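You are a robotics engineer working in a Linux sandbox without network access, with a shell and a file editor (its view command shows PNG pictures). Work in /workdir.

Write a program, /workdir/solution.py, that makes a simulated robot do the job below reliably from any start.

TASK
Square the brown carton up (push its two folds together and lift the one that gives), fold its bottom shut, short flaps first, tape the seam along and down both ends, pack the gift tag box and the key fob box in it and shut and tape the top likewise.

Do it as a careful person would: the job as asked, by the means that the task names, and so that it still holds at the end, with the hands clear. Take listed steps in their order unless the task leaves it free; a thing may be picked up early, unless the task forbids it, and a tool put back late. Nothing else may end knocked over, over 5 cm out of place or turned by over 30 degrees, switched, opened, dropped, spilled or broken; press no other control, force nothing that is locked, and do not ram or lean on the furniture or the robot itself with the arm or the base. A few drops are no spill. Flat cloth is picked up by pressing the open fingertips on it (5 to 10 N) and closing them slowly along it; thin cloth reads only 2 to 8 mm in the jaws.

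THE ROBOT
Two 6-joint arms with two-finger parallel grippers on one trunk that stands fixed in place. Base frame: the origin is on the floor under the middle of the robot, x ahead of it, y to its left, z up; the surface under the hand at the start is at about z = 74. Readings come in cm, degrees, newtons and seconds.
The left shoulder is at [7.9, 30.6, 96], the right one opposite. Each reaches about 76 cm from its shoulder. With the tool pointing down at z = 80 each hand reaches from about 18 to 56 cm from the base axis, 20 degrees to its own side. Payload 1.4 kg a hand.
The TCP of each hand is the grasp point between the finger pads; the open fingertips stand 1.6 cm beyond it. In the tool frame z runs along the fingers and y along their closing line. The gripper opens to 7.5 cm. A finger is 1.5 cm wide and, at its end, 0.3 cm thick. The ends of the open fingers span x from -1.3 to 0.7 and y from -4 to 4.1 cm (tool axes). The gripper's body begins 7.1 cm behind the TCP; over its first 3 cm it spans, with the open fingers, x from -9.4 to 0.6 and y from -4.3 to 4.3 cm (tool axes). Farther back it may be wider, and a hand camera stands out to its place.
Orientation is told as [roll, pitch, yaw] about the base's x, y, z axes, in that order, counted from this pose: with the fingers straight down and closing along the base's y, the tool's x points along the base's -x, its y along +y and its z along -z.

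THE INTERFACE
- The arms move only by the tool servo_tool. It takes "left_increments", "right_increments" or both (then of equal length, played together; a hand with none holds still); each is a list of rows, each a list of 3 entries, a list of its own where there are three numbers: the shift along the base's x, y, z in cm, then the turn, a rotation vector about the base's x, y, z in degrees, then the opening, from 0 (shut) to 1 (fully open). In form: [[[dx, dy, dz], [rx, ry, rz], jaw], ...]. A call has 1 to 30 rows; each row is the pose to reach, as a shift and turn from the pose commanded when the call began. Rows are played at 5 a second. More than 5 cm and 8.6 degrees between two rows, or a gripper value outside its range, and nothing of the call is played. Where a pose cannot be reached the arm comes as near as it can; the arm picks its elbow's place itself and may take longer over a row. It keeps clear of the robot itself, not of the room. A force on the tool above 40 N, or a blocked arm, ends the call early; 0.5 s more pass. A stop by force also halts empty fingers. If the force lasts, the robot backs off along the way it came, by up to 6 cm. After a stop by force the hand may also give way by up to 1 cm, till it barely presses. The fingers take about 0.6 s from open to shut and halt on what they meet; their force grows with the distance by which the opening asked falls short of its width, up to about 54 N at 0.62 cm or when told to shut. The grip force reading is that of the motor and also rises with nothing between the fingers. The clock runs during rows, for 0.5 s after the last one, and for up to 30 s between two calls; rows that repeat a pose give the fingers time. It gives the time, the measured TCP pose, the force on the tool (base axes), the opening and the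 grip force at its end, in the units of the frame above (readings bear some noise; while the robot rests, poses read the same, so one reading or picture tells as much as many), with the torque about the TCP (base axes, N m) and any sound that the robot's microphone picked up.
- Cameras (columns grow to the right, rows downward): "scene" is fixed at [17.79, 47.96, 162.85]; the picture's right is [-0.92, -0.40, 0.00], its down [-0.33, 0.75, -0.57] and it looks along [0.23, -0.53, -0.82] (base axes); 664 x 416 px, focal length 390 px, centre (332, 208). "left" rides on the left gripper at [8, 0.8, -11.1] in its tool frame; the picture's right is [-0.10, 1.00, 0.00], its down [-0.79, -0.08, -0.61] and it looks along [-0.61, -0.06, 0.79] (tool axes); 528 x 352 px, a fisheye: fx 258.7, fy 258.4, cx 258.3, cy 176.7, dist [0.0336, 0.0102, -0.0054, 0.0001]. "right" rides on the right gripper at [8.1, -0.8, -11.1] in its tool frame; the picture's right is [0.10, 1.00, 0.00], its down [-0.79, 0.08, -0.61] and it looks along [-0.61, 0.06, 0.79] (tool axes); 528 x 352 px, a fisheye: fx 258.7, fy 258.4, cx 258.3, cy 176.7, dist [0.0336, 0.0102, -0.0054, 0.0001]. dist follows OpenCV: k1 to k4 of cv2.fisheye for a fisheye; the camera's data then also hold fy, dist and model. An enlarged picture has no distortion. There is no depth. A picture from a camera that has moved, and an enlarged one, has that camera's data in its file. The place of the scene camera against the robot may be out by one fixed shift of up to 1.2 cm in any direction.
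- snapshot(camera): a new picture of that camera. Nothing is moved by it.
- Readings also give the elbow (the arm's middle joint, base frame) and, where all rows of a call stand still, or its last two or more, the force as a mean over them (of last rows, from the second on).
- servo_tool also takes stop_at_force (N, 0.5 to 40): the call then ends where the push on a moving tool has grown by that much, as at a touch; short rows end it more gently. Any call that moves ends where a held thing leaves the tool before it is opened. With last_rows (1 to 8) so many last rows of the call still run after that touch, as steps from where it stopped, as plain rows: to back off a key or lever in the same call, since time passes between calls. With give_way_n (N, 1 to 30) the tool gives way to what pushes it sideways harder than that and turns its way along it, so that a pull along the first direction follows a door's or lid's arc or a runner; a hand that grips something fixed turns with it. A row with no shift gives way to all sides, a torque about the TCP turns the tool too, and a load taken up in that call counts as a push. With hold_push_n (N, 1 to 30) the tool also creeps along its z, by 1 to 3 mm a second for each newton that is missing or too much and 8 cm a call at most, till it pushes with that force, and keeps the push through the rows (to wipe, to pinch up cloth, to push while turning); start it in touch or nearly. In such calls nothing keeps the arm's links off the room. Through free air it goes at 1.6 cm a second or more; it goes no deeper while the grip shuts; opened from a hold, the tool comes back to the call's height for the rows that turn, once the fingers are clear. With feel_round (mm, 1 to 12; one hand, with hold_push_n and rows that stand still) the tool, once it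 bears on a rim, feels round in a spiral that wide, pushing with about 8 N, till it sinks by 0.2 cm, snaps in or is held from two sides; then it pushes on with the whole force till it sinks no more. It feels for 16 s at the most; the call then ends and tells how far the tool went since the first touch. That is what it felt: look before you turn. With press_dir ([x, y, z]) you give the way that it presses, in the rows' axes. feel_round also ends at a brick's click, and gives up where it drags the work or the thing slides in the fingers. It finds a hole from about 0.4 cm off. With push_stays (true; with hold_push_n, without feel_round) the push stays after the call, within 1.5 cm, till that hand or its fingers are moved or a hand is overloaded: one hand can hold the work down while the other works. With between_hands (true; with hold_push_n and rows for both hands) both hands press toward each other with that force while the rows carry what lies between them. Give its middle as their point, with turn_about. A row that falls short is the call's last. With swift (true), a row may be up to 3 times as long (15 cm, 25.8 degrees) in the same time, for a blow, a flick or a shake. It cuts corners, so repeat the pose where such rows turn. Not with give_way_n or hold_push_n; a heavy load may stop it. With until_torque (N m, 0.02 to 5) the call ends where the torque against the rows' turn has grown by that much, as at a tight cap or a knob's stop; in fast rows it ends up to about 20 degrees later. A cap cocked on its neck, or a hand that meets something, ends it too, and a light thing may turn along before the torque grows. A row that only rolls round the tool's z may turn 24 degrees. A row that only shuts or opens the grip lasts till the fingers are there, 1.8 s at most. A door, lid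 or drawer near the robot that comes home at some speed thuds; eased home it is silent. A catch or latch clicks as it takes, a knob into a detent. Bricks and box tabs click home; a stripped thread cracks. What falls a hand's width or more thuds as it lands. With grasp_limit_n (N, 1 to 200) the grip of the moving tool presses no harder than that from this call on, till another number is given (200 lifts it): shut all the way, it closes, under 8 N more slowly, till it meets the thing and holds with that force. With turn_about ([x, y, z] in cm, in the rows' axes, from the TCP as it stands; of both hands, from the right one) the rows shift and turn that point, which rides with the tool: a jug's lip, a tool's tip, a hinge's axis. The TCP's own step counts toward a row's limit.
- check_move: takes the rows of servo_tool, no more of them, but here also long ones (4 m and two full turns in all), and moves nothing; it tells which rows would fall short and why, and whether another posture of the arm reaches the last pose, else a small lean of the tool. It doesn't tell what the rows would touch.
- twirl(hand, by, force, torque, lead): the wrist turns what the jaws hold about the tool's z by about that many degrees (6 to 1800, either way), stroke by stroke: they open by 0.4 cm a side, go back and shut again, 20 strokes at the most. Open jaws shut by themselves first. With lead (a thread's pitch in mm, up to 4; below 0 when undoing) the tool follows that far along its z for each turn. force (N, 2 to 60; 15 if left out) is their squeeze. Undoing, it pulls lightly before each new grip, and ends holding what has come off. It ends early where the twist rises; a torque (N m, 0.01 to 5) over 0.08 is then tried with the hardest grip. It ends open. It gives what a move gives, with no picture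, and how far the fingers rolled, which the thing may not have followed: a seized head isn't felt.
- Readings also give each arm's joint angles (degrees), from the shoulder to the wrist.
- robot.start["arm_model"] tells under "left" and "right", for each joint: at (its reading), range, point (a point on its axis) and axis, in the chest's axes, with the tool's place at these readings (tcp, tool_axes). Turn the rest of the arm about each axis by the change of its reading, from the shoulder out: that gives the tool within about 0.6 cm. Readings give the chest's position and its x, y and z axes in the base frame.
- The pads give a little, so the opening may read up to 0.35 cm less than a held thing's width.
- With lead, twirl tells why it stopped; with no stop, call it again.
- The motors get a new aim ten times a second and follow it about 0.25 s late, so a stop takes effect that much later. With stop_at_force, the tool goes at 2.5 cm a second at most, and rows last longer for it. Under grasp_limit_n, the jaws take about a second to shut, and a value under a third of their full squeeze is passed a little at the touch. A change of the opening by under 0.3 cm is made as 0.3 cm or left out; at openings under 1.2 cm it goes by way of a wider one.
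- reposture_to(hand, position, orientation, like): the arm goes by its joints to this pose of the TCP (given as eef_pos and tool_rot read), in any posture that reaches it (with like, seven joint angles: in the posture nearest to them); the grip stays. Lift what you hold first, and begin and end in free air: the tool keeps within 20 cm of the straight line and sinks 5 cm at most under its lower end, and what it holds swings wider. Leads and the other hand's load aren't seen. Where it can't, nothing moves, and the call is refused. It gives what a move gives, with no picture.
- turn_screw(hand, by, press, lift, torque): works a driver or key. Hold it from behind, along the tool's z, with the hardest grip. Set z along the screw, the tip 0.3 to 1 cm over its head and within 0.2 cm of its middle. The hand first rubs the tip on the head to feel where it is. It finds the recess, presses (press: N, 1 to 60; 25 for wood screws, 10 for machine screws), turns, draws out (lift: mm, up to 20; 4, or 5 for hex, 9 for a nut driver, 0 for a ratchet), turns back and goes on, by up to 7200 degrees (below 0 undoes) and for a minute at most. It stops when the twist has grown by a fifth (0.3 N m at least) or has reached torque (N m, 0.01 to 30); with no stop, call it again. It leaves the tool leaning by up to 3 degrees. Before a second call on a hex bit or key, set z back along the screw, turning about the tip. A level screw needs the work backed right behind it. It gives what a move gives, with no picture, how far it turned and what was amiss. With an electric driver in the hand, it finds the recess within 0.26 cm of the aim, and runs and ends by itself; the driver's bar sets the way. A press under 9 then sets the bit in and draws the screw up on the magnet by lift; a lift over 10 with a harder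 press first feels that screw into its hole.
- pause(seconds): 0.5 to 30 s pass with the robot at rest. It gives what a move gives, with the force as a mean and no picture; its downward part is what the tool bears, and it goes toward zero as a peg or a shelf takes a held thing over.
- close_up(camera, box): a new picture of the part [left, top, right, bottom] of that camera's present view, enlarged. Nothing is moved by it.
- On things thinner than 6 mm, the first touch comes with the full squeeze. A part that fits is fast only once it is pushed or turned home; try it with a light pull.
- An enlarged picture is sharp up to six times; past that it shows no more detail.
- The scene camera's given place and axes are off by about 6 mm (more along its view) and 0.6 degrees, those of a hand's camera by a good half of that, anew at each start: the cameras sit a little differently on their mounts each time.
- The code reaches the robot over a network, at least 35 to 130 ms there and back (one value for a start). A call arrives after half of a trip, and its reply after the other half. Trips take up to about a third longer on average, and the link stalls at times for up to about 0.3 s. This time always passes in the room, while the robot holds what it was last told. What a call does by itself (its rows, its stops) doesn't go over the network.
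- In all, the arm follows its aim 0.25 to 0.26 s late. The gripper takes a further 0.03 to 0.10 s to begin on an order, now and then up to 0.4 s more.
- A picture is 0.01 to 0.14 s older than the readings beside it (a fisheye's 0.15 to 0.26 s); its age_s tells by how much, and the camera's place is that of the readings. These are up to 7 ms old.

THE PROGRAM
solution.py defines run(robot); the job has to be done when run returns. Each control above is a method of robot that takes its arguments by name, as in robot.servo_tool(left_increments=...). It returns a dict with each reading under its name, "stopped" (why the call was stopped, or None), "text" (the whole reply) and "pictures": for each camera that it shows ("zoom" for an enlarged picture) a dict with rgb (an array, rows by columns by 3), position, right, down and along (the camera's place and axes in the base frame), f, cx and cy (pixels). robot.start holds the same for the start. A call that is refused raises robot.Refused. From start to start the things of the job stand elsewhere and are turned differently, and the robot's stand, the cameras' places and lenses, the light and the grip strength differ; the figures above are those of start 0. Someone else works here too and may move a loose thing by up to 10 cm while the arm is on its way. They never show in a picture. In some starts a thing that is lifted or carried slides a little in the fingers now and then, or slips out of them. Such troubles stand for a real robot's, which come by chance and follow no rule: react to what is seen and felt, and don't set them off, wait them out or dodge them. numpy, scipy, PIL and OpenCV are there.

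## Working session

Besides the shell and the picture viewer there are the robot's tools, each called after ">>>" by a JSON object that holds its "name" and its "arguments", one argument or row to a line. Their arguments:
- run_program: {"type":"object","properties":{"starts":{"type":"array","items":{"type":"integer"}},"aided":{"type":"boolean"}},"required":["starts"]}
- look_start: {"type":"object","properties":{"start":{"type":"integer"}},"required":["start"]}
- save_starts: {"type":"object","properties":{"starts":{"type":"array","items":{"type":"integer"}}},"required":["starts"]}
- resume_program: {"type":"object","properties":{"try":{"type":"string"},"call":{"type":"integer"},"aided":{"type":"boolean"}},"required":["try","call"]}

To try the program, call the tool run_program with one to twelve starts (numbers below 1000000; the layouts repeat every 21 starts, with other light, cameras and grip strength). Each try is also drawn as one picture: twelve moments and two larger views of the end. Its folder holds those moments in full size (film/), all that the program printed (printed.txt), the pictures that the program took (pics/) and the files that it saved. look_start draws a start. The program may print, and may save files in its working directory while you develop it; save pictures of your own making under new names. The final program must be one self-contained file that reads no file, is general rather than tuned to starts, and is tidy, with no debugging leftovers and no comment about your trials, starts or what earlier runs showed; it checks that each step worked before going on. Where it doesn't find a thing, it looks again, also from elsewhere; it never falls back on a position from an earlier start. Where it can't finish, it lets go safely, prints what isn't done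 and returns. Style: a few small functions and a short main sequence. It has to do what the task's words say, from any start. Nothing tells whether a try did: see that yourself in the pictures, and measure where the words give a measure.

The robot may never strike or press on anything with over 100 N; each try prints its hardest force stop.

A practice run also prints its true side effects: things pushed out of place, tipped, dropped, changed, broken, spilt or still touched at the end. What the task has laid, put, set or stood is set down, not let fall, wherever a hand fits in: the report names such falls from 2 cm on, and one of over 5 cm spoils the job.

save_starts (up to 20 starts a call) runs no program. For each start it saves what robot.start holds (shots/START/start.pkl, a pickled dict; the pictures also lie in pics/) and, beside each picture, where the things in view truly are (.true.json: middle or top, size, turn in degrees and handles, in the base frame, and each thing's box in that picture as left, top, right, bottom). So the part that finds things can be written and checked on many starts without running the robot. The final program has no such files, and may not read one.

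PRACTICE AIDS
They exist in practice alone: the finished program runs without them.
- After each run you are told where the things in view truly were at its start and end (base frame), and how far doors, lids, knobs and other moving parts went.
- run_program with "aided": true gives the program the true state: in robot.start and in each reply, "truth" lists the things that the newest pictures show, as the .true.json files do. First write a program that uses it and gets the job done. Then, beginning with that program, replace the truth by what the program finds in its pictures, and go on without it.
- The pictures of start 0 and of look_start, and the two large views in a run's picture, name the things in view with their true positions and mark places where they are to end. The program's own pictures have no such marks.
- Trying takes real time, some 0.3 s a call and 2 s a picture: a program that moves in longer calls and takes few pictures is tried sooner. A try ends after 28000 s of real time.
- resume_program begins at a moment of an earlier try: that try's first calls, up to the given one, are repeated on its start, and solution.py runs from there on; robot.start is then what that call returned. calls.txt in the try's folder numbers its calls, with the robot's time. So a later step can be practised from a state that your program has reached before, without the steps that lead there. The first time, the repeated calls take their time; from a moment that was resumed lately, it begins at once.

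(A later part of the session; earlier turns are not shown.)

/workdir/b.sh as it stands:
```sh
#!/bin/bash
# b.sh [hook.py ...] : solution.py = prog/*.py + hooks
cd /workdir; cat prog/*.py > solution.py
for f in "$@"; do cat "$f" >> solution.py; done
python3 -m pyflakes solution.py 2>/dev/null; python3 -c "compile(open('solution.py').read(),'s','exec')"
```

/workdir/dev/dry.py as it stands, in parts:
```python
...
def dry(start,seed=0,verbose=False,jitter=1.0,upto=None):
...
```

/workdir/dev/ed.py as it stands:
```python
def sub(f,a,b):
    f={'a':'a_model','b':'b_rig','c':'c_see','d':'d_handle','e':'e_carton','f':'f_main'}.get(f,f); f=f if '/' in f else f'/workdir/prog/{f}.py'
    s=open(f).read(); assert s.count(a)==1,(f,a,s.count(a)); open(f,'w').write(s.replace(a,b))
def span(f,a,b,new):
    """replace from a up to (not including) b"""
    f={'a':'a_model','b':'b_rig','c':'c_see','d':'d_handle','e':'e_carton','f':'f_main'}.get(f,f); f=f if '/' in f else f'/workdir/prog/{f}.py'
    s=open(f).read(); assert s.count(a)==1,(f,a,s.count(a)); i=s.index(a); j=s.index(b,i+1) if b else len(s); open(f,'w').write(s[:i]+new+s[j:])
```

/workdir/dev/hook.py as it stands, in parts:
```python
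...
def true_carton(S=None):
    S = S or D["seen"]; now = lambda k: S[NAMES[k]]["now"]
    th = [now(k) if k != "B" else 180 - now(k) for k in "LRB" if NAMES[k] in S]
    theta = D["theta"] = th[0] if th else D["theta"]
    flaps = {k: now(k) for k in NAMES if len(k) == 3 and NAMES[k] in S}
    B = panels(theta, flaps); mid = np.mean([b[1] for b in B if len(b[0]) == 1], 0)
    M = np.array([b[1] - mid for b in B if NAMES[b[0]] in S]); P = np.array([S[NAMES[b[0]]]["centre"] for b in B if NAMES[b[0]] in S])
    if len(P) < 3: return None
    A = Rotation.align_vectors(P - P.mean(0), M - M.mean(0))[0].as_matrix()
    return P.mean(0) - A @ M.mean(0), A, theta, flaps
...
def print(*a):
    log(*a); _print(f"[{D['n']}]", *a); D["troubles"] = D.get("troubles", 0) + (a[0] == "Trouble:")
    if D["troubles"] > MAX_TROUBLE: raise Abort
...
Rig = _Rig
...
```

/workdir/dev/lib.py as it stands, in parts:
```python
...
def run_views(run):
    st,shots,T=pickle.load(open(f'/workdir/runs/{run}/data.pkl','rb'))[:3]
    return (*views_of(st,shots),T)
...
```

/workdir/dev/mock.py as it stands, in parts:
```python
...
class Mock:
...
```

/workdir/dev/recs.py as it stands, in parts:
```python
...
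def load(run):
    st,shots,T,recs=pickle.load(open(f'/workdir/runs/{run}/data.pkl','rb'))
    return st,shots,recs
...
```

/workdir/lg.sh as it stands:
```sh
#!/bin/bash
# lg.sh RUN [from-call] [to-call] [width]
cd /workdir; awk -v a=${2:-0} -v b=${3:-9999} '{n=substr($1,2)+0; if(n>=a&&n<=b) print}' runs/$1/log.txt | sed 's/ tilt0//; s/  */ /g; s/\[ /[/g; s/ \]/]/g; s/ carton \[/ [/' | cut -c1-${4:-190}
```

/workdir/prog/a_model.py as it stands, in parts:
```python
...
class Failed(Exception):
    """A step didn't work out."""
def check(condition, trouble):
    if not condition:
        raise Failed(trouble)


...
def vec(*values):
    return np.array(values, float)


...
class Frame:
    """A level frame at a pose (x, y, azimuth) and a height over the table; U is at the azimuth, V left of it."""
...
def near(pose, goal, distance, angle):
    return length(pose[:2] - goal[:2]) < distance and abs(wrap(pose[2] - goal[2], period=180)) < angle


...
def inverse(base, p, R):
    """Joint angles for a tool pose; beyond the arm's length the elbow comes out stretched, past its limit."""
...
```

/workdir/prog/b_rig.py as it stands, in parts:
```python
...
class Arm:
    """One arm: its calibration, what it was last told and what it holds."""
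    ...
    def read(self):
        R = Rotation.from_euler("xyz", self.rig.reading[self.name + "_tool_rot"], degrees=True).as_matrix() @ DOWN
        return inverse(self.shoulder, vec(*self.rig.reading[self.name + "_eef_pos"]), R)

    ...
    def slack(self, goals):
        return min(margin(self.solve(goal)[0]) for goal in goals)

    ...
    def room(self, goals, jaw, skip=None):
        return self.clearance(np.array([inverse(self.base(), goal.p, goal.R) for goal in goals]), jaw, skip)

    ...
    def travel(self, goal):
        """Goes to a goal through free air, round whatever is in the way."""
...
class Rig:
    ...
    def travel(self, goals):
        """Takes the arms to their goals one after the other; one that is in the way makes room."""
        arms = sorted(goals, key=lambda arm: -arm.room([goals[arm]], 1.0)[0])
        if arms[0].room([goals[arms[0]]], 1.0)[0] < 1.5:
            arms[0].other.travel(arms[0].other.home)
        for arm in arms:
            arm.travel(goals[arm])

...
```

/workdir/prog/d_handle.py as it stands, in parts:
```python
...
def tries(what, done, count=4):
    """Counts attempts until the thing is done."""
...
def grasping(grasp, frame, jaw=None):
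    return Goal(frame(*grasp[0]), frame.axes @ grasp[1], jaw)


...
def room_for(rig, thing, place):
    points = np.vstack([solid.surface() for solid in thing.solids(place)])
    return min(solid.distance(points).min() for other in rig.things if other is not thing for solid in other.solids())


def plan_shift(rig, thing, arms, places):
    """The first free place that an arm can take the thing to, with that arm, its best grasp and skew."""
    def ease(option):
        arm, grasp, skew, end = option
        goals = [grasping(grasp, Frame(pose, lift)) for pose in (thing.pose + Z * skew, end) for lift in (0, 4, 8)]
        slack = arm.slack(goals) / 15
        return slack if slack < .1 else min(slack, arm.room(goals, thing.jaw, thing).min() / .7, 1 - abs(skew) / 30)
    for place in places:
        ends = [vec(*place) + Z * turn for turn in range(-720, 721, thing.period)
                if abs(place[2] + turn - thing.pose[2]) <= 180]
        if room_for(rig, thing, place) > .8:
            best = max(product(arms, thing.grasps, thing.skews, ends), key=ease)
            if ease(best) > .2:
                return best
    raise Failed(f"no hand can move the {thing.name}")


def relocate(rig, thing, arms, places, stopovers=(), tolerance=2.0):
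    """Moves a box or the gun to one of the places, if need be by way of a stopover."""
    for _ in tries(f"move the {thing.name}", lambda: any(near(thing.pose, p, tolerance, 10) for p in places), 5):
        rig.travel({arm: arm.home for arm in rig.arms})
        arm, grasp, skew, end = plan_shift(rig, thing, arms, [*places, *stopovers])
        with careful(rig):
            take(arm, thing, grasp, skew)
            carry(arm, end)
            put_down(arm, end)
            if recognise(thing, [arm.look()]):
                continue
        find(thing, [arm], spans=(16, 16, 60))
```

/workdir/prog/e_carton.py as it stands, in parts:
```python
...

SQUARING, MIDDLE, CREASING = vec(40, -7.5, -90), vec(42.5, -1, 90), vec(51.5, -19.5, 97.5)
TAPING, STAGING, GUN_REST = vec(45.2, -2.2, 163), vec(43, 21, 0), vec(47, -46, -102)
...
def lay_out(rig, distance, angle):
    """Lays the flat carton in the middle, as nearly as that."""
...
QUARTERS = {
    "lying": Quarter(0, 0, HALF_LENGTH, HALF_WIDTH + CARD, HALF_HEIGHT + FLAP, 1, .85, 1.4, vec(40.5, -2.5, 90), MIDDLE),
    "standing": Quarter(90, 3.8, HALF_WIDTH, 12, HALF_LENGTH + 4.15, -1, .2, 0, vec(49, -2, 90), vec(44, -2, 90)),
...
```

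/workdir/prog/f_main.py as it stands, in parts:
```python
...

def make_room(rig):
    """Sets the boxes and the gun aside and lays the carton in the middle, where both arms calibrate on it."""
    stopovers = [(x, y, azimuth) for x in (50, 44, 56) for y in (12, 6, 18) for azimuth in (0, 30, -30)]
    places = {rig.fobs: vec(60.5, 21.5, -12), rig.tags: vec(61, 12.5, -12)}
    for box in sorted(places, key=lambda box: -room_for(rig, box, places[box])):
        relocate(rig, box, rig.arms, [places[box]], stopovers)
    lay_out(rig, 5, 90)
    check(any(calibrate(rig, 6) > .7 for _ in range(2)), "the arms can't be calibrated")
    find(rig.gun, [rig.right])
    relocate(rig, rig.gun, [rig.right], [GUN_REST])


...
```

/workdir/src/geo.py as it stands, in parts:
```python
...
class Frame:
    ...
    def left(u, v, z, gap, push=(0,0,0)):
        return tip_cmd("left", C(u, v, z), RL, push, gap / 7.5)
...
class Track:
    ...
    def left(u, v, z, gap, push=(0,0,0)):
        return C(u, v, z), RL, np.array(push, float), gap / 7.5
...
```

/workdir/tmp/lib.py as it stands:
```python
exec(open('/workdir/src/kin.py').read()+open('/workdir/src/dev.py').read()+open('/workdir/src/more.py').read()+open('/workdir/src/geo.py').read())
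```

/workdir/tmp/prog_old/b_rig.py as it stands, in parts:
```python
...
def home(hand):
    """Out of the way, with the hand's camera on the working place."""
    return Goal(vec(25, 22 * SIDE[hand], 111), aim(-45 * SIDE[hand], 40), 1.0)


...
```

```bash
cd /workdir && ./lg.sh 101_start16 0 999 150; ./lg.sh 094_start20 0 999 170; cat dry2.sh; cat dev/dry.py; cat dev/lib.py
```

```text
[165 0s] ===== t
[171 308s] confirm<centre #0 195/0.61 d0.1 ly67,0,0,0 [39.3 -5.9 -91.1] err [-0.1 -0.1 -0.2] z81.2 th65 
[172 316s] centre l miss[-0.2 0. -0.2] r miss[-0.2 0.1 -0.1] [40.9 -2.7 -87.4] z81.8 th87 
[178 325s] find<turn_to #1 246/0.79 d0.6 ly86,0,0,0 [41. -2.8 -87.1] err [0.1 -0.1 0.3] z81.8 th87 
[184 334s] confirm<tumble #2 235/0.61 d0.5 ly85,0,0,0 [40.9 -2.3 -86.2] err [-0. 0.4 1.2] z81.8 th87 
[185 339s] tumble l miss[-0.6 -0.3 0.4] r miss[-0.2 0.1 0.2] [41.2 -2.9 -85.9] z81.9 th88 
[186 344s] tumble l miss[-0.3 -0.2 0.1] r miss[-0.1 -0. -0.1] [42.1 -1.2 -89.8] z87.5 tilt5 th89 
[187 347s] tumble l miss[-0.1 0. 0.] r miss[-0.2 0.1 -0.1] [42.2 -1.2 -89.1] z86.6 th89 
[188 348s] tumble l miss[-0.1 0. -0.1] r miss[-0. 0.1 -0.1] [42.2 -1.2 -89.1] z86.6 th89 
[194 356s] find<turn_to #3 251/0.85 d0.4 st89,-2,-0,-5 [42.2 -0.7 89.8] err [0.1 0.5 -1.] z86.6 th89 
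[194 356s] Done.
[0 0s] ===== finding the things
[34 42s] calib 0.93 L[0. 0.8 -0. -4.2 0. -2. -0. 0.2 -0.2] R[-0.2 0.1 0.2 2.5 -0.2 -1.5 0. -0.2 0.2] [50.6 -12. -66.3] err [0.1 0. -0.8] z74.6 th2 
[37 48s] find<find_things #0 65/0.76 d4.2 gun [46.3 -50.4 0.6] err [-0.1 -0.3 0.6] 
[40 51s] find<find_things #1 48/0.89 d4.1 tag [64. 12.3 97.7] err [0.5 0. -0.3] z77.7
[43 54s] find<find_things #2 62/1.00 d2.1 fob [55.7 25.3 88.5] err [0.3 0.5 -2.5] z77.0
[43 54s] ===== making room
[45 60s] Trouble: no hand can move the gift tag box
[49 67s] Not done: making room, squaring the carton up, folding the bottom shut, taping the bottom, packing the boxes, folding the top shut, taping the top
#!/bin/bash
cd /workdir; (python3 dev/dry.py "$1" "$3" $4 > tmp/d1.txt 2>&1 &  python3 dev/dry.py "$2" "$3" $4 > tmp/d2.txt 2>&1; wait); cat tmp/d1.txt tmp/d2.txt | cut -c1-200
"""Kinematic dry run: python3 dev/dry.py START [seed] [-v]"""
exec(open('/workdir/dev/lib.py').read())
GUNS={0:(44,-58,5),2:(45,-50,10),4:(40,-55,-10),5:(45,-52,0),8:(47,-63,0),9:(38,-50,20),10:(43.5,-49.3,2),11:(50,-60,-20),12:(43,-52,0),17:(36,-46,-15),18:(48,-48,24),19:(43,-56,-5),20:(46,-50,0)}
def dry(start,seed=0,verbose=False,jitter=1.0,upto=None):
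    G=globals(); m=Mock(G,start); T=m.T; rng=np.random.default_rng(seed*100+start)
    if start==20: T=run_views('085_start20')[2]
    if 'brown carton' not in T: T={**T,'brown carton':{'centre':[46,-22,74],'yaw':-86}}
    truth={'brown carton':true_flat(T),'gift tag box':true_box(T,'gift tag box'),'key fob box':true_box(T,'key fob box'),'tape gun':true_gun(T) if 'blue tape gun' in T else vec(*GUNS[start])}
    S={'rig':None,'min':{}}
    def rough(thing,form,views,spans): yield truth.pop(thing.name)
    def recog(thing,views,forms=(),spans=None):
        if thing.name in truth: thing.pose=truth.pop(thing.name)
        thing.pose=thing.pose+(rng.normal(0,1,3)*vec(.3,.3,1)*jitter if sys._getframe(1).f_code.co_name!='confirm' else 0); thing.form=thing.form if thing.form in forms or not forms else forms[0]; return True
    def calib(rig,count):
        for arm in rig.arms:
            arm.other.travel(arm.other.home); arm.other.look(); n=len(list(islice(survey(arm,rig.carton),count)))
            if n<count: print('few views',n)
            if seed and not arm.errors.any(): arm.errors[:6]=np.r_[rng.normal(0,.6,3),rng.choice([-1,1])*rng.uniform(1,4.5),rng.normal(0,1),rng.normal(0,2.5)]
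        return 1
    def look(arm): arm.rig.call('pause',seconds=.5); m.pics+=1
    def where():
        f=sys._getframe(); N=[]
        while f:
            if '/prog/' in f.f_code.co_filename and f.f_code.co_name not in ('call','play','move','both','roll','<genexpr>','run','grip','mv'): N.append(f'{f.f_code.co_name}:{f.f_lineno}')
            f=f.f_back
        return N
    def gap(arm):
        if arm.jaw>0: return arm.jaw*7.5
        f=sys._getframe(1)
        return f.f_locals['thing'].width if f.f_code.co_name=='take' else arm.held.width if arm.held else .26
    def tip(arm):
        p,R,_,_=forward(arm.base(),arm.order+arm.give+arm.errors[:6]); return p,R
    def watch(mm):
        rig=S['rig']; N=where(); key=N[0] if not N[0].startswith('travel') else 'travel<'+N[1].split(':')[0]; key=N[-1].split(':')[0][:9]+' '+key
        C={}; r=S['min'].setdefault(key,[99,99,99,99,''])
        for arm in rig.arms:
            q=inverse(arm.shoulder,*mm.cmd[arm.name]); h=arm.held; arm.held=None; b=arm.errors; arm.errors=b*0
            c,rad=arm.spheres(q[None],arm.jaw); arm.held=h; arm.errors=b; C[arm]=(c[0],rad)
            if margin(q)<r[0]: r[0]=margin(q); r[4]=arm.name[0]+str(np.minimum(q-LIMITS[:,0],LIMITS[:,1]-q).argmin()+1)
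            r[2]=min(r[2],min((s.distance(c[0])-rad)[rad==0].min() for s in ROOM[1:3])); r[3]=min(r[3],length(c[0]-arm.shoulder)[rad==0].min())
        (a,ra),(b,rb)=C.values(); r[1]=min(r[1],(cdist(a,b)-ra[:,None]-rb).min())
    m.watch=watch
    if not hasattr(Rig,'_mv'): Rig._mv=Rig.move
    def mv(rig,ways,*a,**k):
        N=where(); names=[n.split(':')[0] for n in N]; f=sys._getframe(); own=rig.carton
        while f:
            if f.f_code.co_name in('take','put_down','relocate','lower_in'): own=f.f_locals.get('thing') or f.f_locals.get('box'); break
            f=f.f_back
        for arm,goals in ways.items():
            Q=np.array([arm.order+arm.give+arm.errors[:6]]+[inverse(arm.base(),g.p,g.R) for g in goals]); Q=np.vstack([np.linspace(a,b,4) for a,b in zip(Q,Q[1:])])
            c,rad=arm.spheres(Q,goals[-1].jaw if goals[-1].jaw is not None else arm.jaw)
            for t in rig.things:
                if t is own or t is arm.held or t is arm.other.held or t.name=='working place' or (t is rig.carton and 'lower_in' in names): continue
                d=min((s.distance(c)-rad).min() for s in t.solids()); key=f'{N[-1].split(":")[0][:9]} {N[0]} {arm.name[0]} {t.name}'
                S['near'][key]=min(S['near'].get(key,99),d)
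        if names[0] in('drag_by_flap','slide','centre','tumble'):
            for t in rig.things:
                if t is not rig.carton:
                    d=min(s.distance(np.vstack([x.surface() for x in t.solids()])).min() for s in rig.carton.solids()); key=f'{N[-1].split(":")[0][:9]} {N[0]} carton {t.name}'
                    S['near'][key]=min(S['near'].get(key,99),d)
        Rig._mv(rig,ways,*a,**k)
    Rig.move=mv; S['near']={}
    G.update(rough_poses=rough,recognise=recog,calibrate=calib); Arm.look=look; Arm.gap=gap; Arm.pose=tip
    rig=S['rig']=Rig(m)
    class H(list):
        def count(s,x): return 17
        def clear(s): pass
    rig.heard=H(); t0=time.time(); times=[]
    def lg(rig):
        import traceback; e=sys.exc_info()[1]; print('   at',[f'{f.name}:{f.lineno}' for f in traceback.extract_tb(e.__traceback__)][1:]); raise SystemExit
    G['let_go']=lg
    try:
        for name,step in (STEPS+[('tidy',tidy_up)])[:upto]:
            with careful(rig): step(rig)
            times.append(round(m.t))
    except SystemExit: print('  FAILED start',start,'seed',seed,[t.pose for t in rig.things],rig.left.errors[:6],rig.right.errors[:6])
    print(start,seed,'times',times,'calls',m.n,'pics',m.pics,'cpu',round(time.time()-t0))
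    for k,r in S['min'].items():
        if verbose or r[0]<1.5 or r[1]<(3.8 if 'fold_short' not in k else 1) or r[2]<.8 or r[3]<5: print(f'    {k:40s} margin {r[0]:5.1f} {r[4]} apart {r[1]:5.1f} stand {r[2]:5.1f} shoulder {r[3]:5.1f}')
    for k,d in S['near'].items():
        if d<1.5: print(f'    NEAR {k} {d:.1f}')
    return rig
if __name__=='__main__':
    a=[x for x in sys.argv[1:] if x[0]!='-']
    for s in eval(a[0]):
        for seed in eval(a[1]) if len(a)>1 else [0]: dry(s,seed,'-v' in sys.argv,upto=int(a[2]) if len(a)>2 else None)
import sys,runpy,os,time,pickle,glob,json; sys.path.insert(0,'/workdir/dev'); from mock import *
os.chdir('/workdir/tmp')
for _f in sorted(glob.glob('/workdir/prog/*.py')): exec(compile(open(_f).read(),_f,'exec'))
from PIL import Image
np.set_printoptions(precision=2,suppress=True,linewidth=170)
class Still:
    def __init__(s,start): s.start=start
def views_of(start,shots):
    rig=Rig(Still(start)); V=[]
    for h,pic,r in shots:
        rig.reading=r
        if 'errors' in r: rig.left.errors,rig.right.errors=r['errors']
        V.append(View(getattr(rig,h),pic))
    return rig,V
def run_views(run):
    st,shots,T=pickle.load(open(f'/workdir/runs/{run}/data.pkl','rb'))[:3]
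    return (*views_of(st,shots),T)
def sheet(ims,cols=4,scale=.5,out='/workdir/tmp/m.png'):
    ims=[cv2.resize(np.uint8(np.clip(i,0,255)),None,fx=scale,fy=scale,interpolation=cv2.INTER_AREA if scale<1 else cv2.INTER_CUBIC) for i in ims]
    ims+=[ims[0]*0]*(-len(ims)%cols)
    Image.fromarray(np.vstack([np.hstack(ims[i:i+cols]) for i in range(0,len(ims),cols)])).save(out)
def draw(v,things,w=4):
    im=np.ascontiguousarray(cv2.resize(np.uint8(np.clip(v.rgb,0,255)),None,fx=2,fy=2,interpolation=cv2.INTER_CUBIC))
    for t in things:
        S=shown(t)
        for p in outline(v,S)[1]: cv2.circle(im,tuple(np.int32((p*2+.5)*8)),14,(255,0,255),-1,shift=3)
        for p in match(v,t.colour,S,w).pixels: cv2.circle(im,tuple(np.int32((p*2+.5)*8)),12,(0,255,255),-1,shift=3)
    return im
def flat(pose): return Thing('carton','brown',FLAT,pose)
def true_flat(T):
    c=T['brown carton']; return vec(*(vec(*c['centre'])+rot(Z,c['yaw'])@X*7.5)[:2],c['yaw'])
def true_box(T,n): return vec(*T[n]['centre'][:2],T[n]['yaw']+90)
def true_gun(T): g=T['blue tape gun']; return vec(*g['handles'][0][:2],g['yaw'])
```

>>> {"name": "save_starts", "arguments": {
  "starts": [20]
}}

```text
shots/20: start.pkl, pics/000_scene.true.json, pics/000_right.true.json, pics/000_left.true.json
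```

```bash
cd /workdir && cat > tmp/t10.py <<'E'
exec(open('/workdir/dev/lib.py').read())
rig=Rig(Mock(globals(),20))
for a in rig.arms: a.order=inverse(a.shoulder,*a.home[:2])
Arm.read=lambda a:a.order
rig.left.errors[:6]=[0,.8,0,-4.2,0,-2]
rig.carton.pose,rig.tags.pose,rig.fobs.pose,rig.gun.pose=vec(50.6,-12,-66.3),vec(64,12.3,97.7),vec(55.7,25.3,88.5),vec(46.3,-50.4,.6)
print('room place',room_for(rig,rig.tags,vec(61,12.5,-12)),room_for(rig,rig.fobs,vec(60.5,21.5,-12)))
t=rig.tags
for arm in rig.arms:
  R=[]
  for i,g in enumerate(t.grasps):
    for skew in t.skews:
        goals=[grasping(g,Frame(t.pose+Z*skew,l)) for l in (0,4,8)]
        R.append((round(arm.slack(goals),1),round(arm.room(goals,1,t).min(),1),i,skew))
  print(arm.name,[tuple(map(float,r)) for r in sorted(R)[::-1][:8]])
E
python3 tmp/t10.py; ./lg.sh 085_start20 30 110 150 | head -30
python3 - <<'E'
import json,glob
for s in range(21):
    T={}
    for f in glob.glob(f'/workdir/shots/{s}/pics/*.true.json'):
        d=json.load(open(f)); d=d if isinstance(d,list) else d.get('things',d)
        for t in d: T[t['name']]=t
    g=lambda n:(tuple(round(x) for x in T[n]['centre'][:2]),round(T[n]['yaw'])) if n in T else None
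    print(s,g('brown carton'),g('gift tag box'),g('key fob box'))
E
```

```text
room place 1.7498388785523917 -0.4608559713840332
left [(17.1, -1.9, 9.0, 14.0), (-3.2, -2.0, 14.0, 14.0), (-20.2, 3.1, 1.0, 14.0), (-20.2, 2.9, 1.0, 0.0), (-20.2, 2.6, 7.0, -14.0), (-20.2, 2.6, 6.0, 0.0), (-20.2, 2.6, 3.0, 14.0), (-20.2, 2.6, 3.0, 0.0)]
right [(-20.2, 2.4, 13.0, -14.0), (-20.2, 2.3, 4.0, -14.0), (-20.2, 2.2, 14.0, 14.0), (-20.2, 2.2, 13.0, 0.0), (-20.2, 2.0, 13.0, 14.0), (-20.2, 1.9, 4.0, 0.0), (-20.2, 1.8, 11.0, -14.0), (-20.2, 1.6, 15.0, -14.0)]
0 ((45, -26), -101) ((64, -5), -51) ((58, 9), 59)
1 ((44, -17), -104) ((52, 2), 69) ((53, 13), -109)
2 ((52, -11), -90) ((65, 11), -63) ((50, 19), -171)
3 ((48, -6), -76) ((52, 15), 88) ((46, 26), -95)
4 ((46, -16), -81) ((53, 2), -98) ((57, 15), 171)
5 None ((52, -3), 21) ((54, 12), -142)
6 ((51, -11), -90) ((61, 9), -160) ((52, 20), -180)
7 ((54, -9), -95) ((53, 11), -111) ((44, 24), 152)
8 ((56, -34), -107) ((62, -7), -52) ((51, 6), 172)
9 ((49, -11), -78) ((55, 7), 107) ((54, 21), 62)
10 ((45, -6), -45) ((56, 15), -72) ((39, 27), 91)
11 ((46, -22), -86) ((51, -4), -108) ((53, 10), 145)
12 ((48, -15), -79) ((63, 0), 82) ((51, 11), -20)
13 ((45, -12), -90) ((62, 8), -69) ((48, 22), -135)
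14 ((53, -18), -114) ((58, 4), -94) ((60, 15), 65)
15 ((46, -16), -107) ((56, 5), -92) ((58, 16), -48)
16 ((40, -5), -89) ((52, 12), -81) ((34, 26), -155)
17 ((48, -6), -85) ((54, 13), -113) ((55, 26), -150)
18 ((48, -9), -93) ((59, 10), 88) ((42, 21), -88)
19 ((46, -17), -88) ((57, 1), -85) ((49, 13), 4)
20 ((47, -5), -65) ((64, 12), -172) ((55, 25), 1)awk: fatal: cannot open file `runs/085_start20/log.txt' for reading: No such file or directory
```

```bash
cd /workdir && cat > tmp/e1.py <<'E'
exec(open('dev/ed.py').read())
sub('d','''    raise Failed(f"no hand can move the {thing.name}")
''','''    return None
''')
sub('d','''        arm, grasp, skew, end = plan_shift(rig, thing, arms, [*places, *stopovers])
''','''        plan = plan_shift(rig, thing, arms, [*places, *stopovers])
        check(plan, f"no hand can move the {thing.name}")
        arm, grasp, skew, end = plan
''')
span('f','def make_room(rig)','    lay_out(rig, 5, 90)','''def set_boxes_aside(rig):
    """Puts each box in its waiting place; one that is in the other's way goes to a stopover first."""
    def is_aside(box):
        return near(box.pose, places[box], 2, 10)
    stopovers = [(x, y, azimuth) for x in (50, 44, 56) for y in (12, 6, 18) for azimuth in (0, 30, -30)]
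    places = {rig.fobs: vec(60.5, 21.5, -12), rig.tags: vec(61, 12.5, -12)}
    for _ in tries("set the boxes aside", lambda: all(map(is_aside, places))):
        rig.travel({arm: arm.home for arm in rig.arms})
        box, other = sorted(places, key=lambda box: (is_aside(box), -room_for(rig, box, places[box])))
        if room_for(rig, box, places[box]) > .8 and plan_shift(rig, box, rig.arms, [places[box], *stopovers]):
            relocate(rig, box, rig.arms, [places[box]], stopovers)
        else:
            relocate(rig, other, rig.arms, stopovers)


def make_room(rig):
    """Sets the boxes and the gun aside and lays the carton in the middle, where both arms calibrate on it."""
    set_boxes_aside(rig)
''')
sub('dev/dry.py',"    if start==20: T=run_views('085_start20')[2]\n","    if start==20: T={**T,**run_views('085_start20')[2]}\n")
E
python3 tmp/e1.py; ./b.sh; time ./dry2.sh "[20,0,2,4,6,8,10,12,14,16,18]" "[1,3,5,7,9,11,13,15,17,19]" "[1]" 2
```

```text
Trouble: it didn't work to set the boxes aside
   at ['dry:74', 'make_room:39', 'set_boxes_aside:28', 'tries:11', 'check:31']
  FAILED start 20 seed 1 [array([ 50.57, -12.  , -65.  ]), array([43.99, 18.1 ,  0.61]), array([ 49.94,  11.9 , 178.73]), array([ 46.14, -50.29,   1.29])] [-0.38  0.56  0.02 -3.02 -0.95 -1.05] [ 0.87 
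20 1 times [38] calls 58 pics 19 cpu 6
    NEAR make_room carry:82 l brown carton 1.5
    NEAR make_room carry:82 l gift tag box 0.9
    NEAR make_room put_down:65 l brown carton 0.8
    NEAR make_room carry:82 l key fob box 0.9
    NEAR make_room put_down:65 l key fob box 1.1
    NEAR make_room put_down:69 l key fob box 0.6
0 1 times [37, 207] calls 116 pics 41 cpu 9
    NEAR make_room take:57 r brown carton 1.2
    NEAR make_room carry:82 r brown carton 1.2
    NEAR make_room slide:24 carton tape gun 0.4
2 1 times [45, 193] calls 106 pics 39 cpu 8
    NEAR make_room put_down:69 l key fob box 1.4
4 1 times [39, 181] calls 104 pics 39 cpu 8
    find_thin travel<find_things             margin   1.3 r4 apart  25.7 stand  16.2 shoulder  18.2
6 1 times [45, 191] calls 106 pics 39 cpu 7
    NEAR make_room carry:82 l gift tag box 1.3
    NEAR make_room take:57 l key fob box 0.4
    NEAR make_room carry:82 l key fob box 0.4
few views 0
8 1 times [31, 210] calls 112 pics 38 cpu 8
    NEAR make_room slide:24 carton tape gun 0.4
10 1 times [38, 183] calls 105 pics 39 cpu 8
    NEAR make_room put_down:69 l gift tag box 0.9
12 1 times [37, 183] calls 105 pics 39 cpu 8
    NEAR make_room carry:82 l brown carton 1.0
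    NEAR make_room put_down:69 l key fob box 1.4
14 1 times [42, 184] calls 106 pics 39 cpu 8
16 1 times [40, 175] calls 97 pics 36 cpu 7
    NEAR make_room put_down:69 l gift tag box 1.2
18 1 times [41, 184] calls 105 pics 39 cpu 8
    NEAR make_room put_down:69 l gift tag box 1.2
    NEAR make_room slide:24 carton tape gun 0.4
1 1 times [38, 185] calls 105 pics 39 cpu 8
3 1 times [39, 186] calls 106 pics 39 cpu 8
    NEAR make_room put_down:69 l gift tag box 1.0
5 1 times [40, 190] calls 106 pics 39 cpu 8
    find_thin travel<find_things             margin   0.3 r4 apart  16.7 stand  17.2 shoulder  17.8
    NEAR make_room carry:82 l brown carton 1.3
    NEAR make_room slide:24 carton tape gun 0.4
7 1 times [37, 180] calls 104 pics 39 cpu 7
    NEAR make_room put_down:69 l gift tag box 1.3
9 1 times [44, 186] calls 106 pics 39 cpu 8
    NEAR make_room slide:24 carton tape gun 0.6
11 1 times [40, 187] calls 105 pics 39 cpu 7
13 1 times [41, 183] calls 106 pics 39 cpu 8
    NEAR make_room put_down:69 l key fob box 1.5
15 1 times [38, 183] calls 105 pics 39 cpu 8
    NEAR make_room take:57 l gift tag box 0.7
    NEAR make_room carry:82 l gift tag box 0.7
17 1 times [38, 179] calls 105 pics 39 cpu 8
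19 1 times [38, 183] calls 105 pics 39 cpu 8
real	1m27.721s
user	2m38.005s
sys	0m6.692s
```

```bash
cd /workdir && cat > tmp/e1.py <<'E'
exec(open('dev/ed.py').read())
sub('f','relocate(rig, other, rig.arms, stopovers)','relocate(rig, other, rig.arms, [STAGING], stopovers)')
E
python3 tmp/e1.py; ./b.sh; time ./dry2.sh "[20]" "[20]" "[0,1,2,3]" 2 | awk '!s[$0]++'
```

```text
20 0 times [39, 209] calls 118 pics 41 cpu 10
    NEAR make_room put_down:69 l gift tag box 1.3
    NEAR make_room put_down:65 l key fob box 0.3
    NEAR make_room put_down:69 l key fob box 0.3
    NEAR make_room slide:24 carton gift tag box 1.5
20 1 times [38, 208] calls 118 pics 41 cpu 10
    NEAR make_room put_down:69 l gift tag box 1.1
    NEAR make_room put_down:65 l key fob box 0.2
    NEAR make_room put_down:69 l key fob box 0.2
20 2 times [39, 208] calls 118 pics 41 cpu 9
    NEAR make_room put_down:65 l key fob box 0.7
    NEAR make_room put_down:69 l key fob box 0.7
    NEAR make_room slide:24 carton gift tag box 1.2
20 3 times [38, 209] calls 118 pics 41 cpu 10
    NEAR make_room put_down:65 l key fob box 1.3
    NEAR make_room put_down:69 l key fob box 1.3
20 2 times [39, 208] calls 118 pics 41 cpu 10
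real	0m51.290s
user	1m34.766s
sys	0m4.221s
```

```bash
cd /workdir && time ./dry2.sh "[20]" "[6]" "[1,2]" | grep -v "NEAR make_room"; ./b.sh dev/hook.py
```

```text
20 1 times [38, 208, 282, 394, 504, 688, 777, 890, 920] calls 432 pics 112 cpu 28
    NEAR pack_boxe take:57 l brown carton 1.1
    NEAR pack_boxe carry:82 l key fob box 0.6
20 2 times [39, 208, 282, 393, 506, 689, 778, 892, 922] calls 432 pics 112 cpu 31
    NEAR shut_bott tumble:162 carton gift tag box 0.1
    NEAR pack_boxe centre:142 l key fob box 1.2
    NEAR pack_boxe take:57 l brown carton 1.0
    NEAR pack_boxe carry:82 l key fob box 1.0
6 1 times [45, 191, 244, 355, 465, 648, 738, 849, 878] calls 410 pics 106 cpu 29
    NEAR pack_boxe take:57 l brown carton 1.4
6 2 times [45, 193, 246, 359, 471, 655, 745, 857, 887] calls 411 pics 106 cpu 28
    NEAR pack_boxe take:57 l brown carton 1.3
    NEAR pack_boxe take:57 l key fob box 1.5
real	1m5.465s
user	1m57.776s
sys	0m2.892s
```

```bash
cd /workdir && sed -i 's/vec(40, -7.5, -90)/vec(39.5, -7.5, -90)/; s/vec(40.5, -2.5, 90), MIDDLE/vec(40, -2.5, 90), MIDDLE/' prog/e_carton.py && ./b.sh dev/hook.py
```

```text
(no output)
```

>>> {"name": "run_program", "arguments": {
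  "starts": [27,41],
  "aided": true
}}

```text
start 27: the program ran to its end; ended at 562 s after 313 calls; force stops 0; side effects: none; picture: runs/103_start27/film.png
truly, at the start (base frame, cm): brown carton middle [51.2, -11.2, 74.2], turned -90.0 degrees; gift tag box middle [60.7, 9.0, 77.7], turned -160.0 degrees; brown carton inside top [46.7, -11.2, 81.8], turned -90.0 degrees; key fob box middle [51.6, 20.3, 77.0], turned -180.0 degrees; brown carton right bottom flap middle [42.7, -29.7, 74.4], turned to -0.0 degrees (shut 90.0, open 0.0); brown carton back bottom flap middle [42.3, -26.2, 75.1], turned to 0.0 degrees (shut 90.0, open 0.0); blue tape gun middle [52.2, -50.2, 76.9], turned 0.0 degrees; brown carton right wall middle [51.2, -29.7, 74.4], turned to 2.0 degrees (shut 90.0, open 0.0); brown carton back wall middle [51.2, -26.2, 75.1], turned to 178.0 degrees (shut 90.0, open 0.0)
truly, at the end (base frame, cm): brown carton middle [44.2, -7.9, 86.6], turned -20.0 degrees; gift tag box middle [61.0, 12.7, 77.7], turned -102.0 degrees; brown carton inside top [46.8, -0.7, 91.1], turned -20.0 degrees; key fob box middle [60.7, 21.7, 77.0], turned -101.0 degrees; brown carton front bottom flap middle [45.2, -5.1, 94.0], turned to 53.3 degrees (shut 90.0, open 0.0); brown carton left bottom flap middle [40.1, 1.6, 91.0], turned to 95.1 degrees (shut 90.0, open 0.0); brown carton back bottom flap middle [48.9, 3.4, 94.0], turned to 53.3 degrees (shut 90.0, open 0.0); brown carton left wall middle [36.5, 3.0, 86.6], turned to 87.8 degrees (shut 90.0, open 0.0); brown carton right bottom flap middle [54.0, -3.2, 91.0], turned to 95.4 degrees (shut 90.0, open 0.0); brown carton back wall middle [49.9, 6.3, 86.6], turned to 92.2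 degrees (shut 90.0, open 0.0); brown carton front top flap middle [44.2, -7.9, 77.8], turned to 0.5 degrees (shut 90.0, open 0.0); brown carton left top flap middle [36.6, 3.0, 78.2], turned to 1.2 degrees (shut 90.0, open 0.0); brown carton right wall middle [57.6, -4.6, 86.6], turned to 87.8 degrees (shut 90.0, open 0.0)
truly, parts that move: brown carton right bottom flap turns from 90 (shut) to 0 (open) degrees: -0 at the start, -0 to 167.2 on the way, 95.4 at the end; brown carton back bottom flap turns from 90 (shut) to 0 (open) degrees: 0 at the start, -3.5 to 90.5 on the way, 53.3 at the end; brown carton right wall turns from 90 (shut) to 0 (open) degrees: 2 at the start, 2 to 135 on the way, 87.8 at the end; brown carton back wall turns from 90 (shut) to 0 (open) degrees: 178 at the start, 45 to 178 on the way, 92.2 at the end; brown carton front bottom flap turns from 90 (shut) to 0 (open) degrees: 0 at the start, -0.9 to 90.4 on the way, 53.3 at the end; brown carton left bottom flap turns from 90 (shut) to 0 (open) degrees: 0 at the start, 0 to 166.8 on the way, 95.1 at the end; brown carton left wall turns from 90 (shut) to 0 (open) degrees: 2 at the start, 2 to 135 on the way, 87.8 at the end; brown carton left top flap turns from 90 (shut) to 0 (open) degrees: 0 at the start, 0 to 2.6 on the way, 1.2 at the end
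[255] Trouble: stopped in row 7 (right hand): the held thing left the tool; the commanded pose is now the measured one
[270] Trouble: the long flaps don't go down
[285] Trouble: the long flaps don't go down
[296] Trouble: it didn't work to tape the seam
[313] Not done: taping the bottom, packing the boxes, folding the top shut, taping the top

start 41: the program ran to its end; ended at 451 s after 274 calls; force stops 0; side effects: none; picture: runs/103_start41/film.png
truly, at the start (base frame, cm): brown carton middle [47.4, -5.2, 74.2], turned -65.0 degrees; gift tag box middle [63.5, 12.3, 77.7], turned -172.0 degrees; brown carton inside top [43.4, -7.1, 81.8], turned -65.0 degrees; key fob box middle [55.4, 24.8, 77.0], turned 1.0 degrees; brown carton left bottom flap middle [38.3, -5.6, 74.8], turned to 0.0 degrees (shut 90.0, open 0.0); brown carton front bottom flap middle [39.4, -8.9, 74.2], turned to 0.0 degrees (shut 90.0, open 0.0); brown carton left wall middle [46.0, -2.0, 74.8], turned to 2.0 degrees (shut 90.0, open 0.0); brown carton back bottom flap middle [45.6, -22.6, 75.1], turned to 0.0 degrees (shut 90.0, open 0.0); brown carton back wall middle [53.7, -18.9, 75.1], turned to 178.0 degrees (shut 90.0, open 0.0); brown carton left top flap middle [53.7, 1.5, 74.8], turned to 0.0 degrees (shut 90.0, open 0.0); brown carton front top flap middle [55.5, -1.6, 74.2], turned to 0.0 degrees (shut 90.0, open 0.0); brown carton back top flap middle [61.7, -15.2, 75.1], turned to 0.0 degrees (shut 90.0, open 0.0)
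truly, at the end (base frame, cm): brown carton middle [34.2, -1.2, 86.6], turned -90.0 degrees; gift tag box middle [60.6, 12.3, 77.7], turned -106.0 degrees; brown carton inside top [41.9, -1.2, 91.1], turned -90.0 degrees; key fob box middle [59.7, 21.4, 77.0], turned 78.0 degrees; brown carton left bottom flap middle [41.8, 6.0, 91.0], turned to 95.2 degrees (shut 90.0, open 0.0); brown carton front bottom flap middle [34.2, -1.2, 95.5], turned to 0.1 degrees (shut 90.0, open 0.0); brown carton left wall middle [41.9, 9.9, 86.6], turned to 89.2 degrees (shut 90.0, open 0.0); brown carton right bottom flap middle [42.0, -8.7, 91.0], turned to 95.5 degrees (shut 90.0, open 0.0); brown carton right wall middle [41.9, -12.5, 86.6], turned to 89.2 degrees (shut 90.0, open 0.0); brown carton back bottom flap middle [49.6, -1.4, 95.5], turned to 0.0 degrees (shut 90.0, open 0.0); brown carton back wall middle [49.6, -1.4, 86.6], turned to 90.8 degrees (shut 90.0, open 0.0); brown carton left top flap middle [41.9, 9.8, 78.2], turned to 1.3 degrees (shut 90.0, open 0.0); brown carton right top flap middle [41.9, -12.5, 78.2], turned to -0.0 degrees (shut 90.0, open 0.0); brown carton front top flap middle [34.2, -1.2, 77.8], turned to 0.0 degrees (shut 90.0, open 0.0); brown carton back top flap middle [49.5, -1.4, 77.8], turned to 1.2 degrees (shut 90.0, open 0.0)
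truly, parts that move: brown carton left bottom flap turns from 90 (shut) to 0 (open) degrees: 0 at the start, 0 to 167 on the way, 95.2 at the end; brown carton front bottom flap turns from 90 (shut) to 0 (open) degrees: 0 at the start, 0 to 0.1 on the way, 0.1 at the end; brown carton left wall turns from 90 (shut) to 0 (open) degrees: 2 at the start, 2 to 135 on the way, 89.2 at the end; brown carton back bottom flap turns from 90 (shut) to 0 (open) degrees: 0 at the start, 0 to 0 on the way, 0 at the end; brown carton back wall turns from 90 (shut) to 0 (open) degrees: 178 at the start, 45 to 178 on the way, 90.8 at the end; brown carton left top flap turns from 90 (shut) to 0 (open) degrees: 0 at the start, 0 to 2.7 on the way, 1.3 at the end; brown carton front top flap turns from 90 (shut) to 0 (open) degrees: 0 at the start, -0.2 to 1.8 on the way, 0 at the end; brown carton back top flap turns from 90 (shut) to 0 (open) degrees: 0 at the start, -0.3 to 1.4 on the way, 1.2 at the end
[233] Trouble: the brown carton has been moved
[244] Trouble: the brown carton has been moved
[255] Trouble: the brown carton has been moved
[266] Trouble: the left arm can't reach all of the way to [51.  6. 97.]
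[274] Trouble: it didn't work to fold the short flaps and the far one
```

```bash
cd /workdir; ./lg.sh 103_start27 165 313 170; echo; ./lg.sh 103_start41 190 280 170
```

```text
[165 284s] push_folds l miss[0.1 0.4 0.1] r miss[-0. 0.1 -0.1] [40.7 -0.8 -89.8] z81.9 th91 
[166 286s] push_folds l miss[0. -0. -0.3] r miss[0. 0.1 0.1] [40.7 -0.8 -89.8] z81.9 th91 
[172 293s] find<square_up #13 209/0.71 d1.3 ly89,0,0,0 [40.5 -1.4 -90.2] err [-0.1 -0.4 -0.6] z81.9 th89 
[172 293s] ===== folding the bottom shut
[178 307s] confirm<tumble #14 230/0.61 d0.6 ly86,0,0,0 [40.7 -0.9 -87.6] err [0. 0.1 2.] z81.9 th89 
[179 311s] tumble l miss[-0.4 -0.2 0.2] r miss[-0.1 0.1 0.2] [41.1 -1.2 -88.7] z81.9 th89 
[180 317s] tumble l miss[-0. -0.2 0.1] r miss[0.1 0.1 0.3] [42.4 -0.9 -89.7] z87.2 tilt5 th89 
[181 319s] tumble l miss[0. -0.2 -0.] r miss[-0. 0.2 -0.1] [42.4 -0.9 -89.5] z86.6 th89 
[182 320s] tumble l miss[-0.1 -0.1 -0.2] r miss[-0.1 0.1 -0.1] [42.4 -0.9 -89.5] z86.6 th89 
[188 327s] find<turn_to #15 246/0.80 d0.2 st88,-2,-0,-5 [42.4 -0.8 90.2] err [-0. 0.1 -0.3] z86.6 th89 
[194 335s] confirm<fold_short_flaps #16 267/0.75 d0.2 st88,-3,-1,-6 [42.5 -0.6 90.6] err [0.1 0.2 0.1] z86.6 th89 
[195 342s] fold_short_flaps l miss[-0.1 -0.1 0.6] r miss[-0.1 0.1 0.4] [42.7 -0.6 -89.4] z86.6 th89 RB167 LB167
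[197 347s] fold_short_flaps l miss[-0.1 0.2 -0.5] r miss[-0.2 -0.1 -0.5] [42.6 -0.6 -89.6] z86.6 th89 RB107 LB108
[198 350s] fold_short_flaps l miss[0.1 -0.1 -0.3] [42.6 -0.6 -89.6] z86.6 th89 RB107 LB96
[201 352s] find<fold_flaps #17 155/0.92 d0.5 st89,-4,-1,98 [42.2 -0.2 89.9] err [-0.4 0.4 -0.6] z86.6 th89 RB107 LB96
[204 356s] confirm<take_flap #18 107/0.91 d0.7 st89,-0,-1,98 [42.7 -0.8 91.7] err [0.1 -0.1 1.2] z86.6 th89 RB107 LB96
[207 362s] crease l miss[0. -0. 0.2] [42.4 -0.7 -88.1] z86.7 tilt1 th88 RB109 BB30 LB96
[210 371s] drag_by_flap l miss[-0.2 0.1 0.5] [50.9 -19.1 -83.2] z86.9 tilt2 th87 RB96 BB29 LB96
[211 374s] crease l miss[0. -0. 0.4] [51.3 -19.3 -83.] z86.9 tilt1 th87 RB96 BB82 LB96
[213 382s] crease l miss[0.2 0. -0.] [51.3 -19.4 -82.1] z86.7 th87 RB96 BB44 LB96
[221 391s] find<fold_flaps #19 242/0.81 d0.4 st88,42,-0,98 [51.4 -19.8 98.5] err [0.1 -0.4 0.6] z86.6 th87 RB96 BB44 LB96
[225 397s] confirm<take_flap #20 126/0.81 d0.6 st89,41,-0,98 [51.9 -19.5 100.5] err [0.6 -0.1 2.6] z86.6 th87 RB96 BB44 LB96
[228 402s] drag_by_flap l miss[0.2 -0.1 0.2] [51.2 -19. -81.9] z86.7 th87 RB96 BB44 LB96
[229 404s] crease l miss[1.1 -0.2 1.6] [52.4 -18.9 -81.7] z87.7 tilt6 th92 FB19 RB96 BB44 LB96
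[230 407s] crease l miss[0.3 -0.2 0.7] [51.5 -19. -82.1] z87.2 tilt3 th90 FB80 RB96 BB44 LB96
[232 415s] crease l miss[0.2 0. 0.] [51.3 -18.9 -82.6] z86.6 th88 FB43 RB96 BB44 LB96
[233 419s] drag_by_flap l miss[0. -0. 0.1] [44.8 -2. -17.4] z86.8 tilt1 th87 FB43 RB96 BB44 LB96
[241 428s] find<fold_flaps #21 300/0.91 d0.5 st88,58,44,98 [45. -1.8 161.5] err [-0. -0.1 0.2] z86.6 th87 FB43 RB96 BB46 LB96
[241 428s] ===== taping the bottom
[244 432s] confirm<shut_flaps #22 106/0.89 d0.2 st88,47,45,98 [45.1 -1.6 161.3] err [0.1 0. -0.1] z86.6 th87 FB43 RB96 BB46 LB96
[245 439s] shut_flaps l miss[-0.5 0.3 -0.4] [45. -1.6 -18.7] z86.6 th87 FB90 RB96 BB90 LB96
[248 440s] find<shut_flaps #23 124/0.87 d0.0 st88,90,91,99 [45.1 -1.6 161.1] err [0.1 0. -0.2] z86.6 th87 FB90 RB96 BB90 LB96
[251 445s] confirm<take #24 93/0.89 d0.3 gun [46.8 -46.6 -101.7] err [-0.1 -0.6 0.3] 
[255 458s] STOP travel<run_tape stopped in row 7 (right hand): the held thing left the tool; the commanded pose is now the measured one
[255 458s] travel<run_tape heard: thud
[255 458s] Trouble: stopped in row 7 (right hand): the held thing left the tool; the commanded pose is now the measured one
[260 465s] find<tape_shut #25 50/0.83 d12.6 gun [38.3 -37.4 -101.9] err [3.8 -0. -15.9] 
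[266 472s] find<tape_shut #26 238/0.82 d1.9 st87,62,54,98 [46.4 -3. 161.6] err [0.1 -0.2 -0.2] z86.6 th87 FB53 RB96 BB53 LB95
[269 476s] confirm<shut_flaps #27 65/0.98 d0.2 st87,55,54,99 [46.6 -2.8 161.9] err [0.3 -0. 0.1] z86.6 th87 FB53 RB96 BB53 LB95
[270 483s] shut_flaps l miss[0.7 -1. 1.4] [46.4 -2.5 -18.4] z86.6 th87 FB74 RB96 BB57 LB95
[270 483s] Trouble: the long flaps don't go down
[275 491s] find<tape_shut #28 82/0.89 d4.0 gun [34.3 -38. -85.6] err [-0.2 -0.6 0.4] 
[281 498s] find<tape_shut #29 232/0.85 d0.9 st87,62,54,98 [46.9 -1.9 161.2] err [0.2 -0.2 0.7] z86.6 th88 FB53 RB96 BB53 LB95
[284 503s] confirm<shut_flaps #30 60/0.98 d0.1 st87,55,54,99 [46.8 -2. 160.9] err [0.2 -0.3 0.4] z86.6 th88 FB53 RB96 BB53 LB95
[285 510s] shut_flaps l miss[0.6 -0.8 1.2] [46.7 -1.6 -19.4] z86.6 th87 FB76 RB96 BB54 LB95
[285 510s] Trouble: the long flaps don't go down
[290 518s] find<tape_shut #31 79/0.83 d0.1 gun [34.4 -38.1 -85.7] err [-0.1 -0.7 0.3] 
[296 524s] find<tape_shut #32 233/0.88 d1.1 st87,61,54,99 [47.3 -1. 161.1] err [0.2 -0.2 0.9] z86.6 th88 FB53 RB95 BB53 LB95
[296 524s] Trouble: it didn't work to tape the seam
[303 540s] confirm<take #33 82/1.00 d0.5 gun [34.5 -37.6 -85.6] err [0. -0.2 0.4] 
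[311 557s] relocate<tidy_up #34 78/0.99 d0.1 gun [42.4 -52.8 2.1] err [-0.3 -0.6 0.1] 
[313 562s] Not done: taping the bottom, packing the boxes, folding the top shut, taping the top

[190 308s] push_folds l miss[0.1 -0.1 0.1] r miss[0.1 -0.8 -0.4] [40.5 -6.8 -91.3] z78.2 tilt7 th11 
[192 318s] push_folds l miss[0.2 0.4 0.] r miss[-0. -1.1 1.4] [40.6 4.5 -92.5] z80.6 tilt3 th135 
[194 330s] push_folds l miss[0.2 0.4 -0.] r miss[-0.4 -0.2 0.5] [40.3 -3.7 -92.4] z81.1 th64 
[195 332s] push_folds l miss[-0. -0. -0.3] r miss[0. -0. -0.1] [40.3 -3.8 -92.3] z81.1 th64 
[201 339s] find<square_up #17 246/0.82 d1.8 ly65,0,0,0 [40. -3.8 -91.9] err [-0.2 -0. 0.4] z81.1 th64 
[201 339s] ===== folding the bottom shut
[207 352s] confirm<tumble #18 231/0.67 d0.2 ly63,0,0,0 [40.1 -3.9 -93.3] err [-0.1 -0.1 -1.] z81.1 th64 
[208 355s] tumble l miss[-0.4 -0.2 0.6] r miss[0.5 -0.1 0.8] [40.6 -4.2 -91.1] z81.9 th89 
[209 361s] tumble l miss[0. -0.2 0.2] r miss[0. -0.3 -0.3] [41.7 -1.5 -89.7] z87.2 tilt5 th89 
[210 364s] tumble l miss[-0.1 -0.2 -0.1] r miss[-0. 0.1 -0.] [41.7 -1.4 -90.2] z86.6 th89 
[211 365s] tumble l miss[-0.1 -0.2 -0.2] r miss[0. 0. -0.1] [41.7 -1.4 -90.2] z86.6 th89 
[217 372s] find<turn_to #19 227/0.74 d0.8 st87,-2,-2,-5 [41.7 -1.1 91.5] err [0. 0.3 1.7] z86.6 th89 
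[223 379s] confirm<fold_short_flaps #20 270/0.74 d0.1 st88,-3,-1,-6 [41.7 -1. 91.3] err [0.1 0.4 1.5] z86.6 th89 
[224 386s] fold_short_flaps l miss[-0.1 -0. 0.7] r miss[-0.3 -0.1 0.5] [41.9 -1.3 -90.] z86.6 th89 RB168 LB167
[226 391s] fold_short_flaps l miss[-0.2 0.1 -0.5] r miss[-0.3 -0.2 -0.5] [41.9 -1.3 -90.] z86.6 th89 RB107 LB108
[227 394s] fold_short_flaps l miss[0.1 -0.1 -0.3] [41.9 -1.3 -90.] z86.6 th89 RB107 LB95
[230 396s] find<fold_flaps #21 133/0.81 d0.9 st89,-4,1,98 [41. -0.5 88.] err [-0.9 0.8 -1.9] z86.6 th89 RB107 LB95
[233 400s] NOT FOUND confirm<take_flap #22 28/0.32 d0.0 st89,10,14,98 [41. -0.5 88.] err [-0.9 0.8 -1.9] z86.6 th89 RB107 LB95
[233 400s] Trouble: the brown carton has been moved
[241 409s] find<fold_flaps #23 238/0.79 d1.0 st88,-2,-4,98 [41.7 -1.2 90.1] err [-0.2 0.1 -0.] z86.6 th89 RB96 LB95
[244 413s] confirm<take_flap #24 73/0.48 d3.1 st89,0,11,100 [41. -4.3 81.7] err [-0.9 -3. -8.4] z86.6 th89 RB96 LB95
[244 413s] Trouble: the brown carton has been moved
[252 422s] find<fold_flaps #25 265/0.82 d3.4 st88,-1,10,100 [42. -1. 91.9] err [0.1 0.3 1.8] z86.6 th89 RB96 LB95
[255 427s] confirm<take_flap #26 76/0.51 d3.2 st89,1,8,101 [41.2 -4.1 83.6] err [-0.7 -2.8 -6.4] z86.6 th89 RB96 LB95
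[255 427s] Trouble: the brown carton has been moved
[263 436s] find<fold_flaps #27 306/0.79 d2.3 st87,-4,3,101 [41.3 -1.8 90.] err [-0.6 -0.5 -0.1] z86.6 th89 RB96 LB95
[266 441s] confirm<take_flap #28 72/0.49 d1.8 st88,9,1,102 [42.2 -3.4 83.3] err [0.3 -2.1 -6.7] z86.6 th89 RB96 LB95
[266 441s] Trouble: the left arm can't reach all of the way to [51. 6. 97.]
[274 451s] find<fold_flaps #29 302/0.81 d2.0 st88,-3,1,102 [41.5 -1.6 90.8] err [-0.4 -0.2 0.7] z86.6 th89 RB96 LB95
[274 451s] Trouble: it didn't work to fold the short flaps and the far one
```

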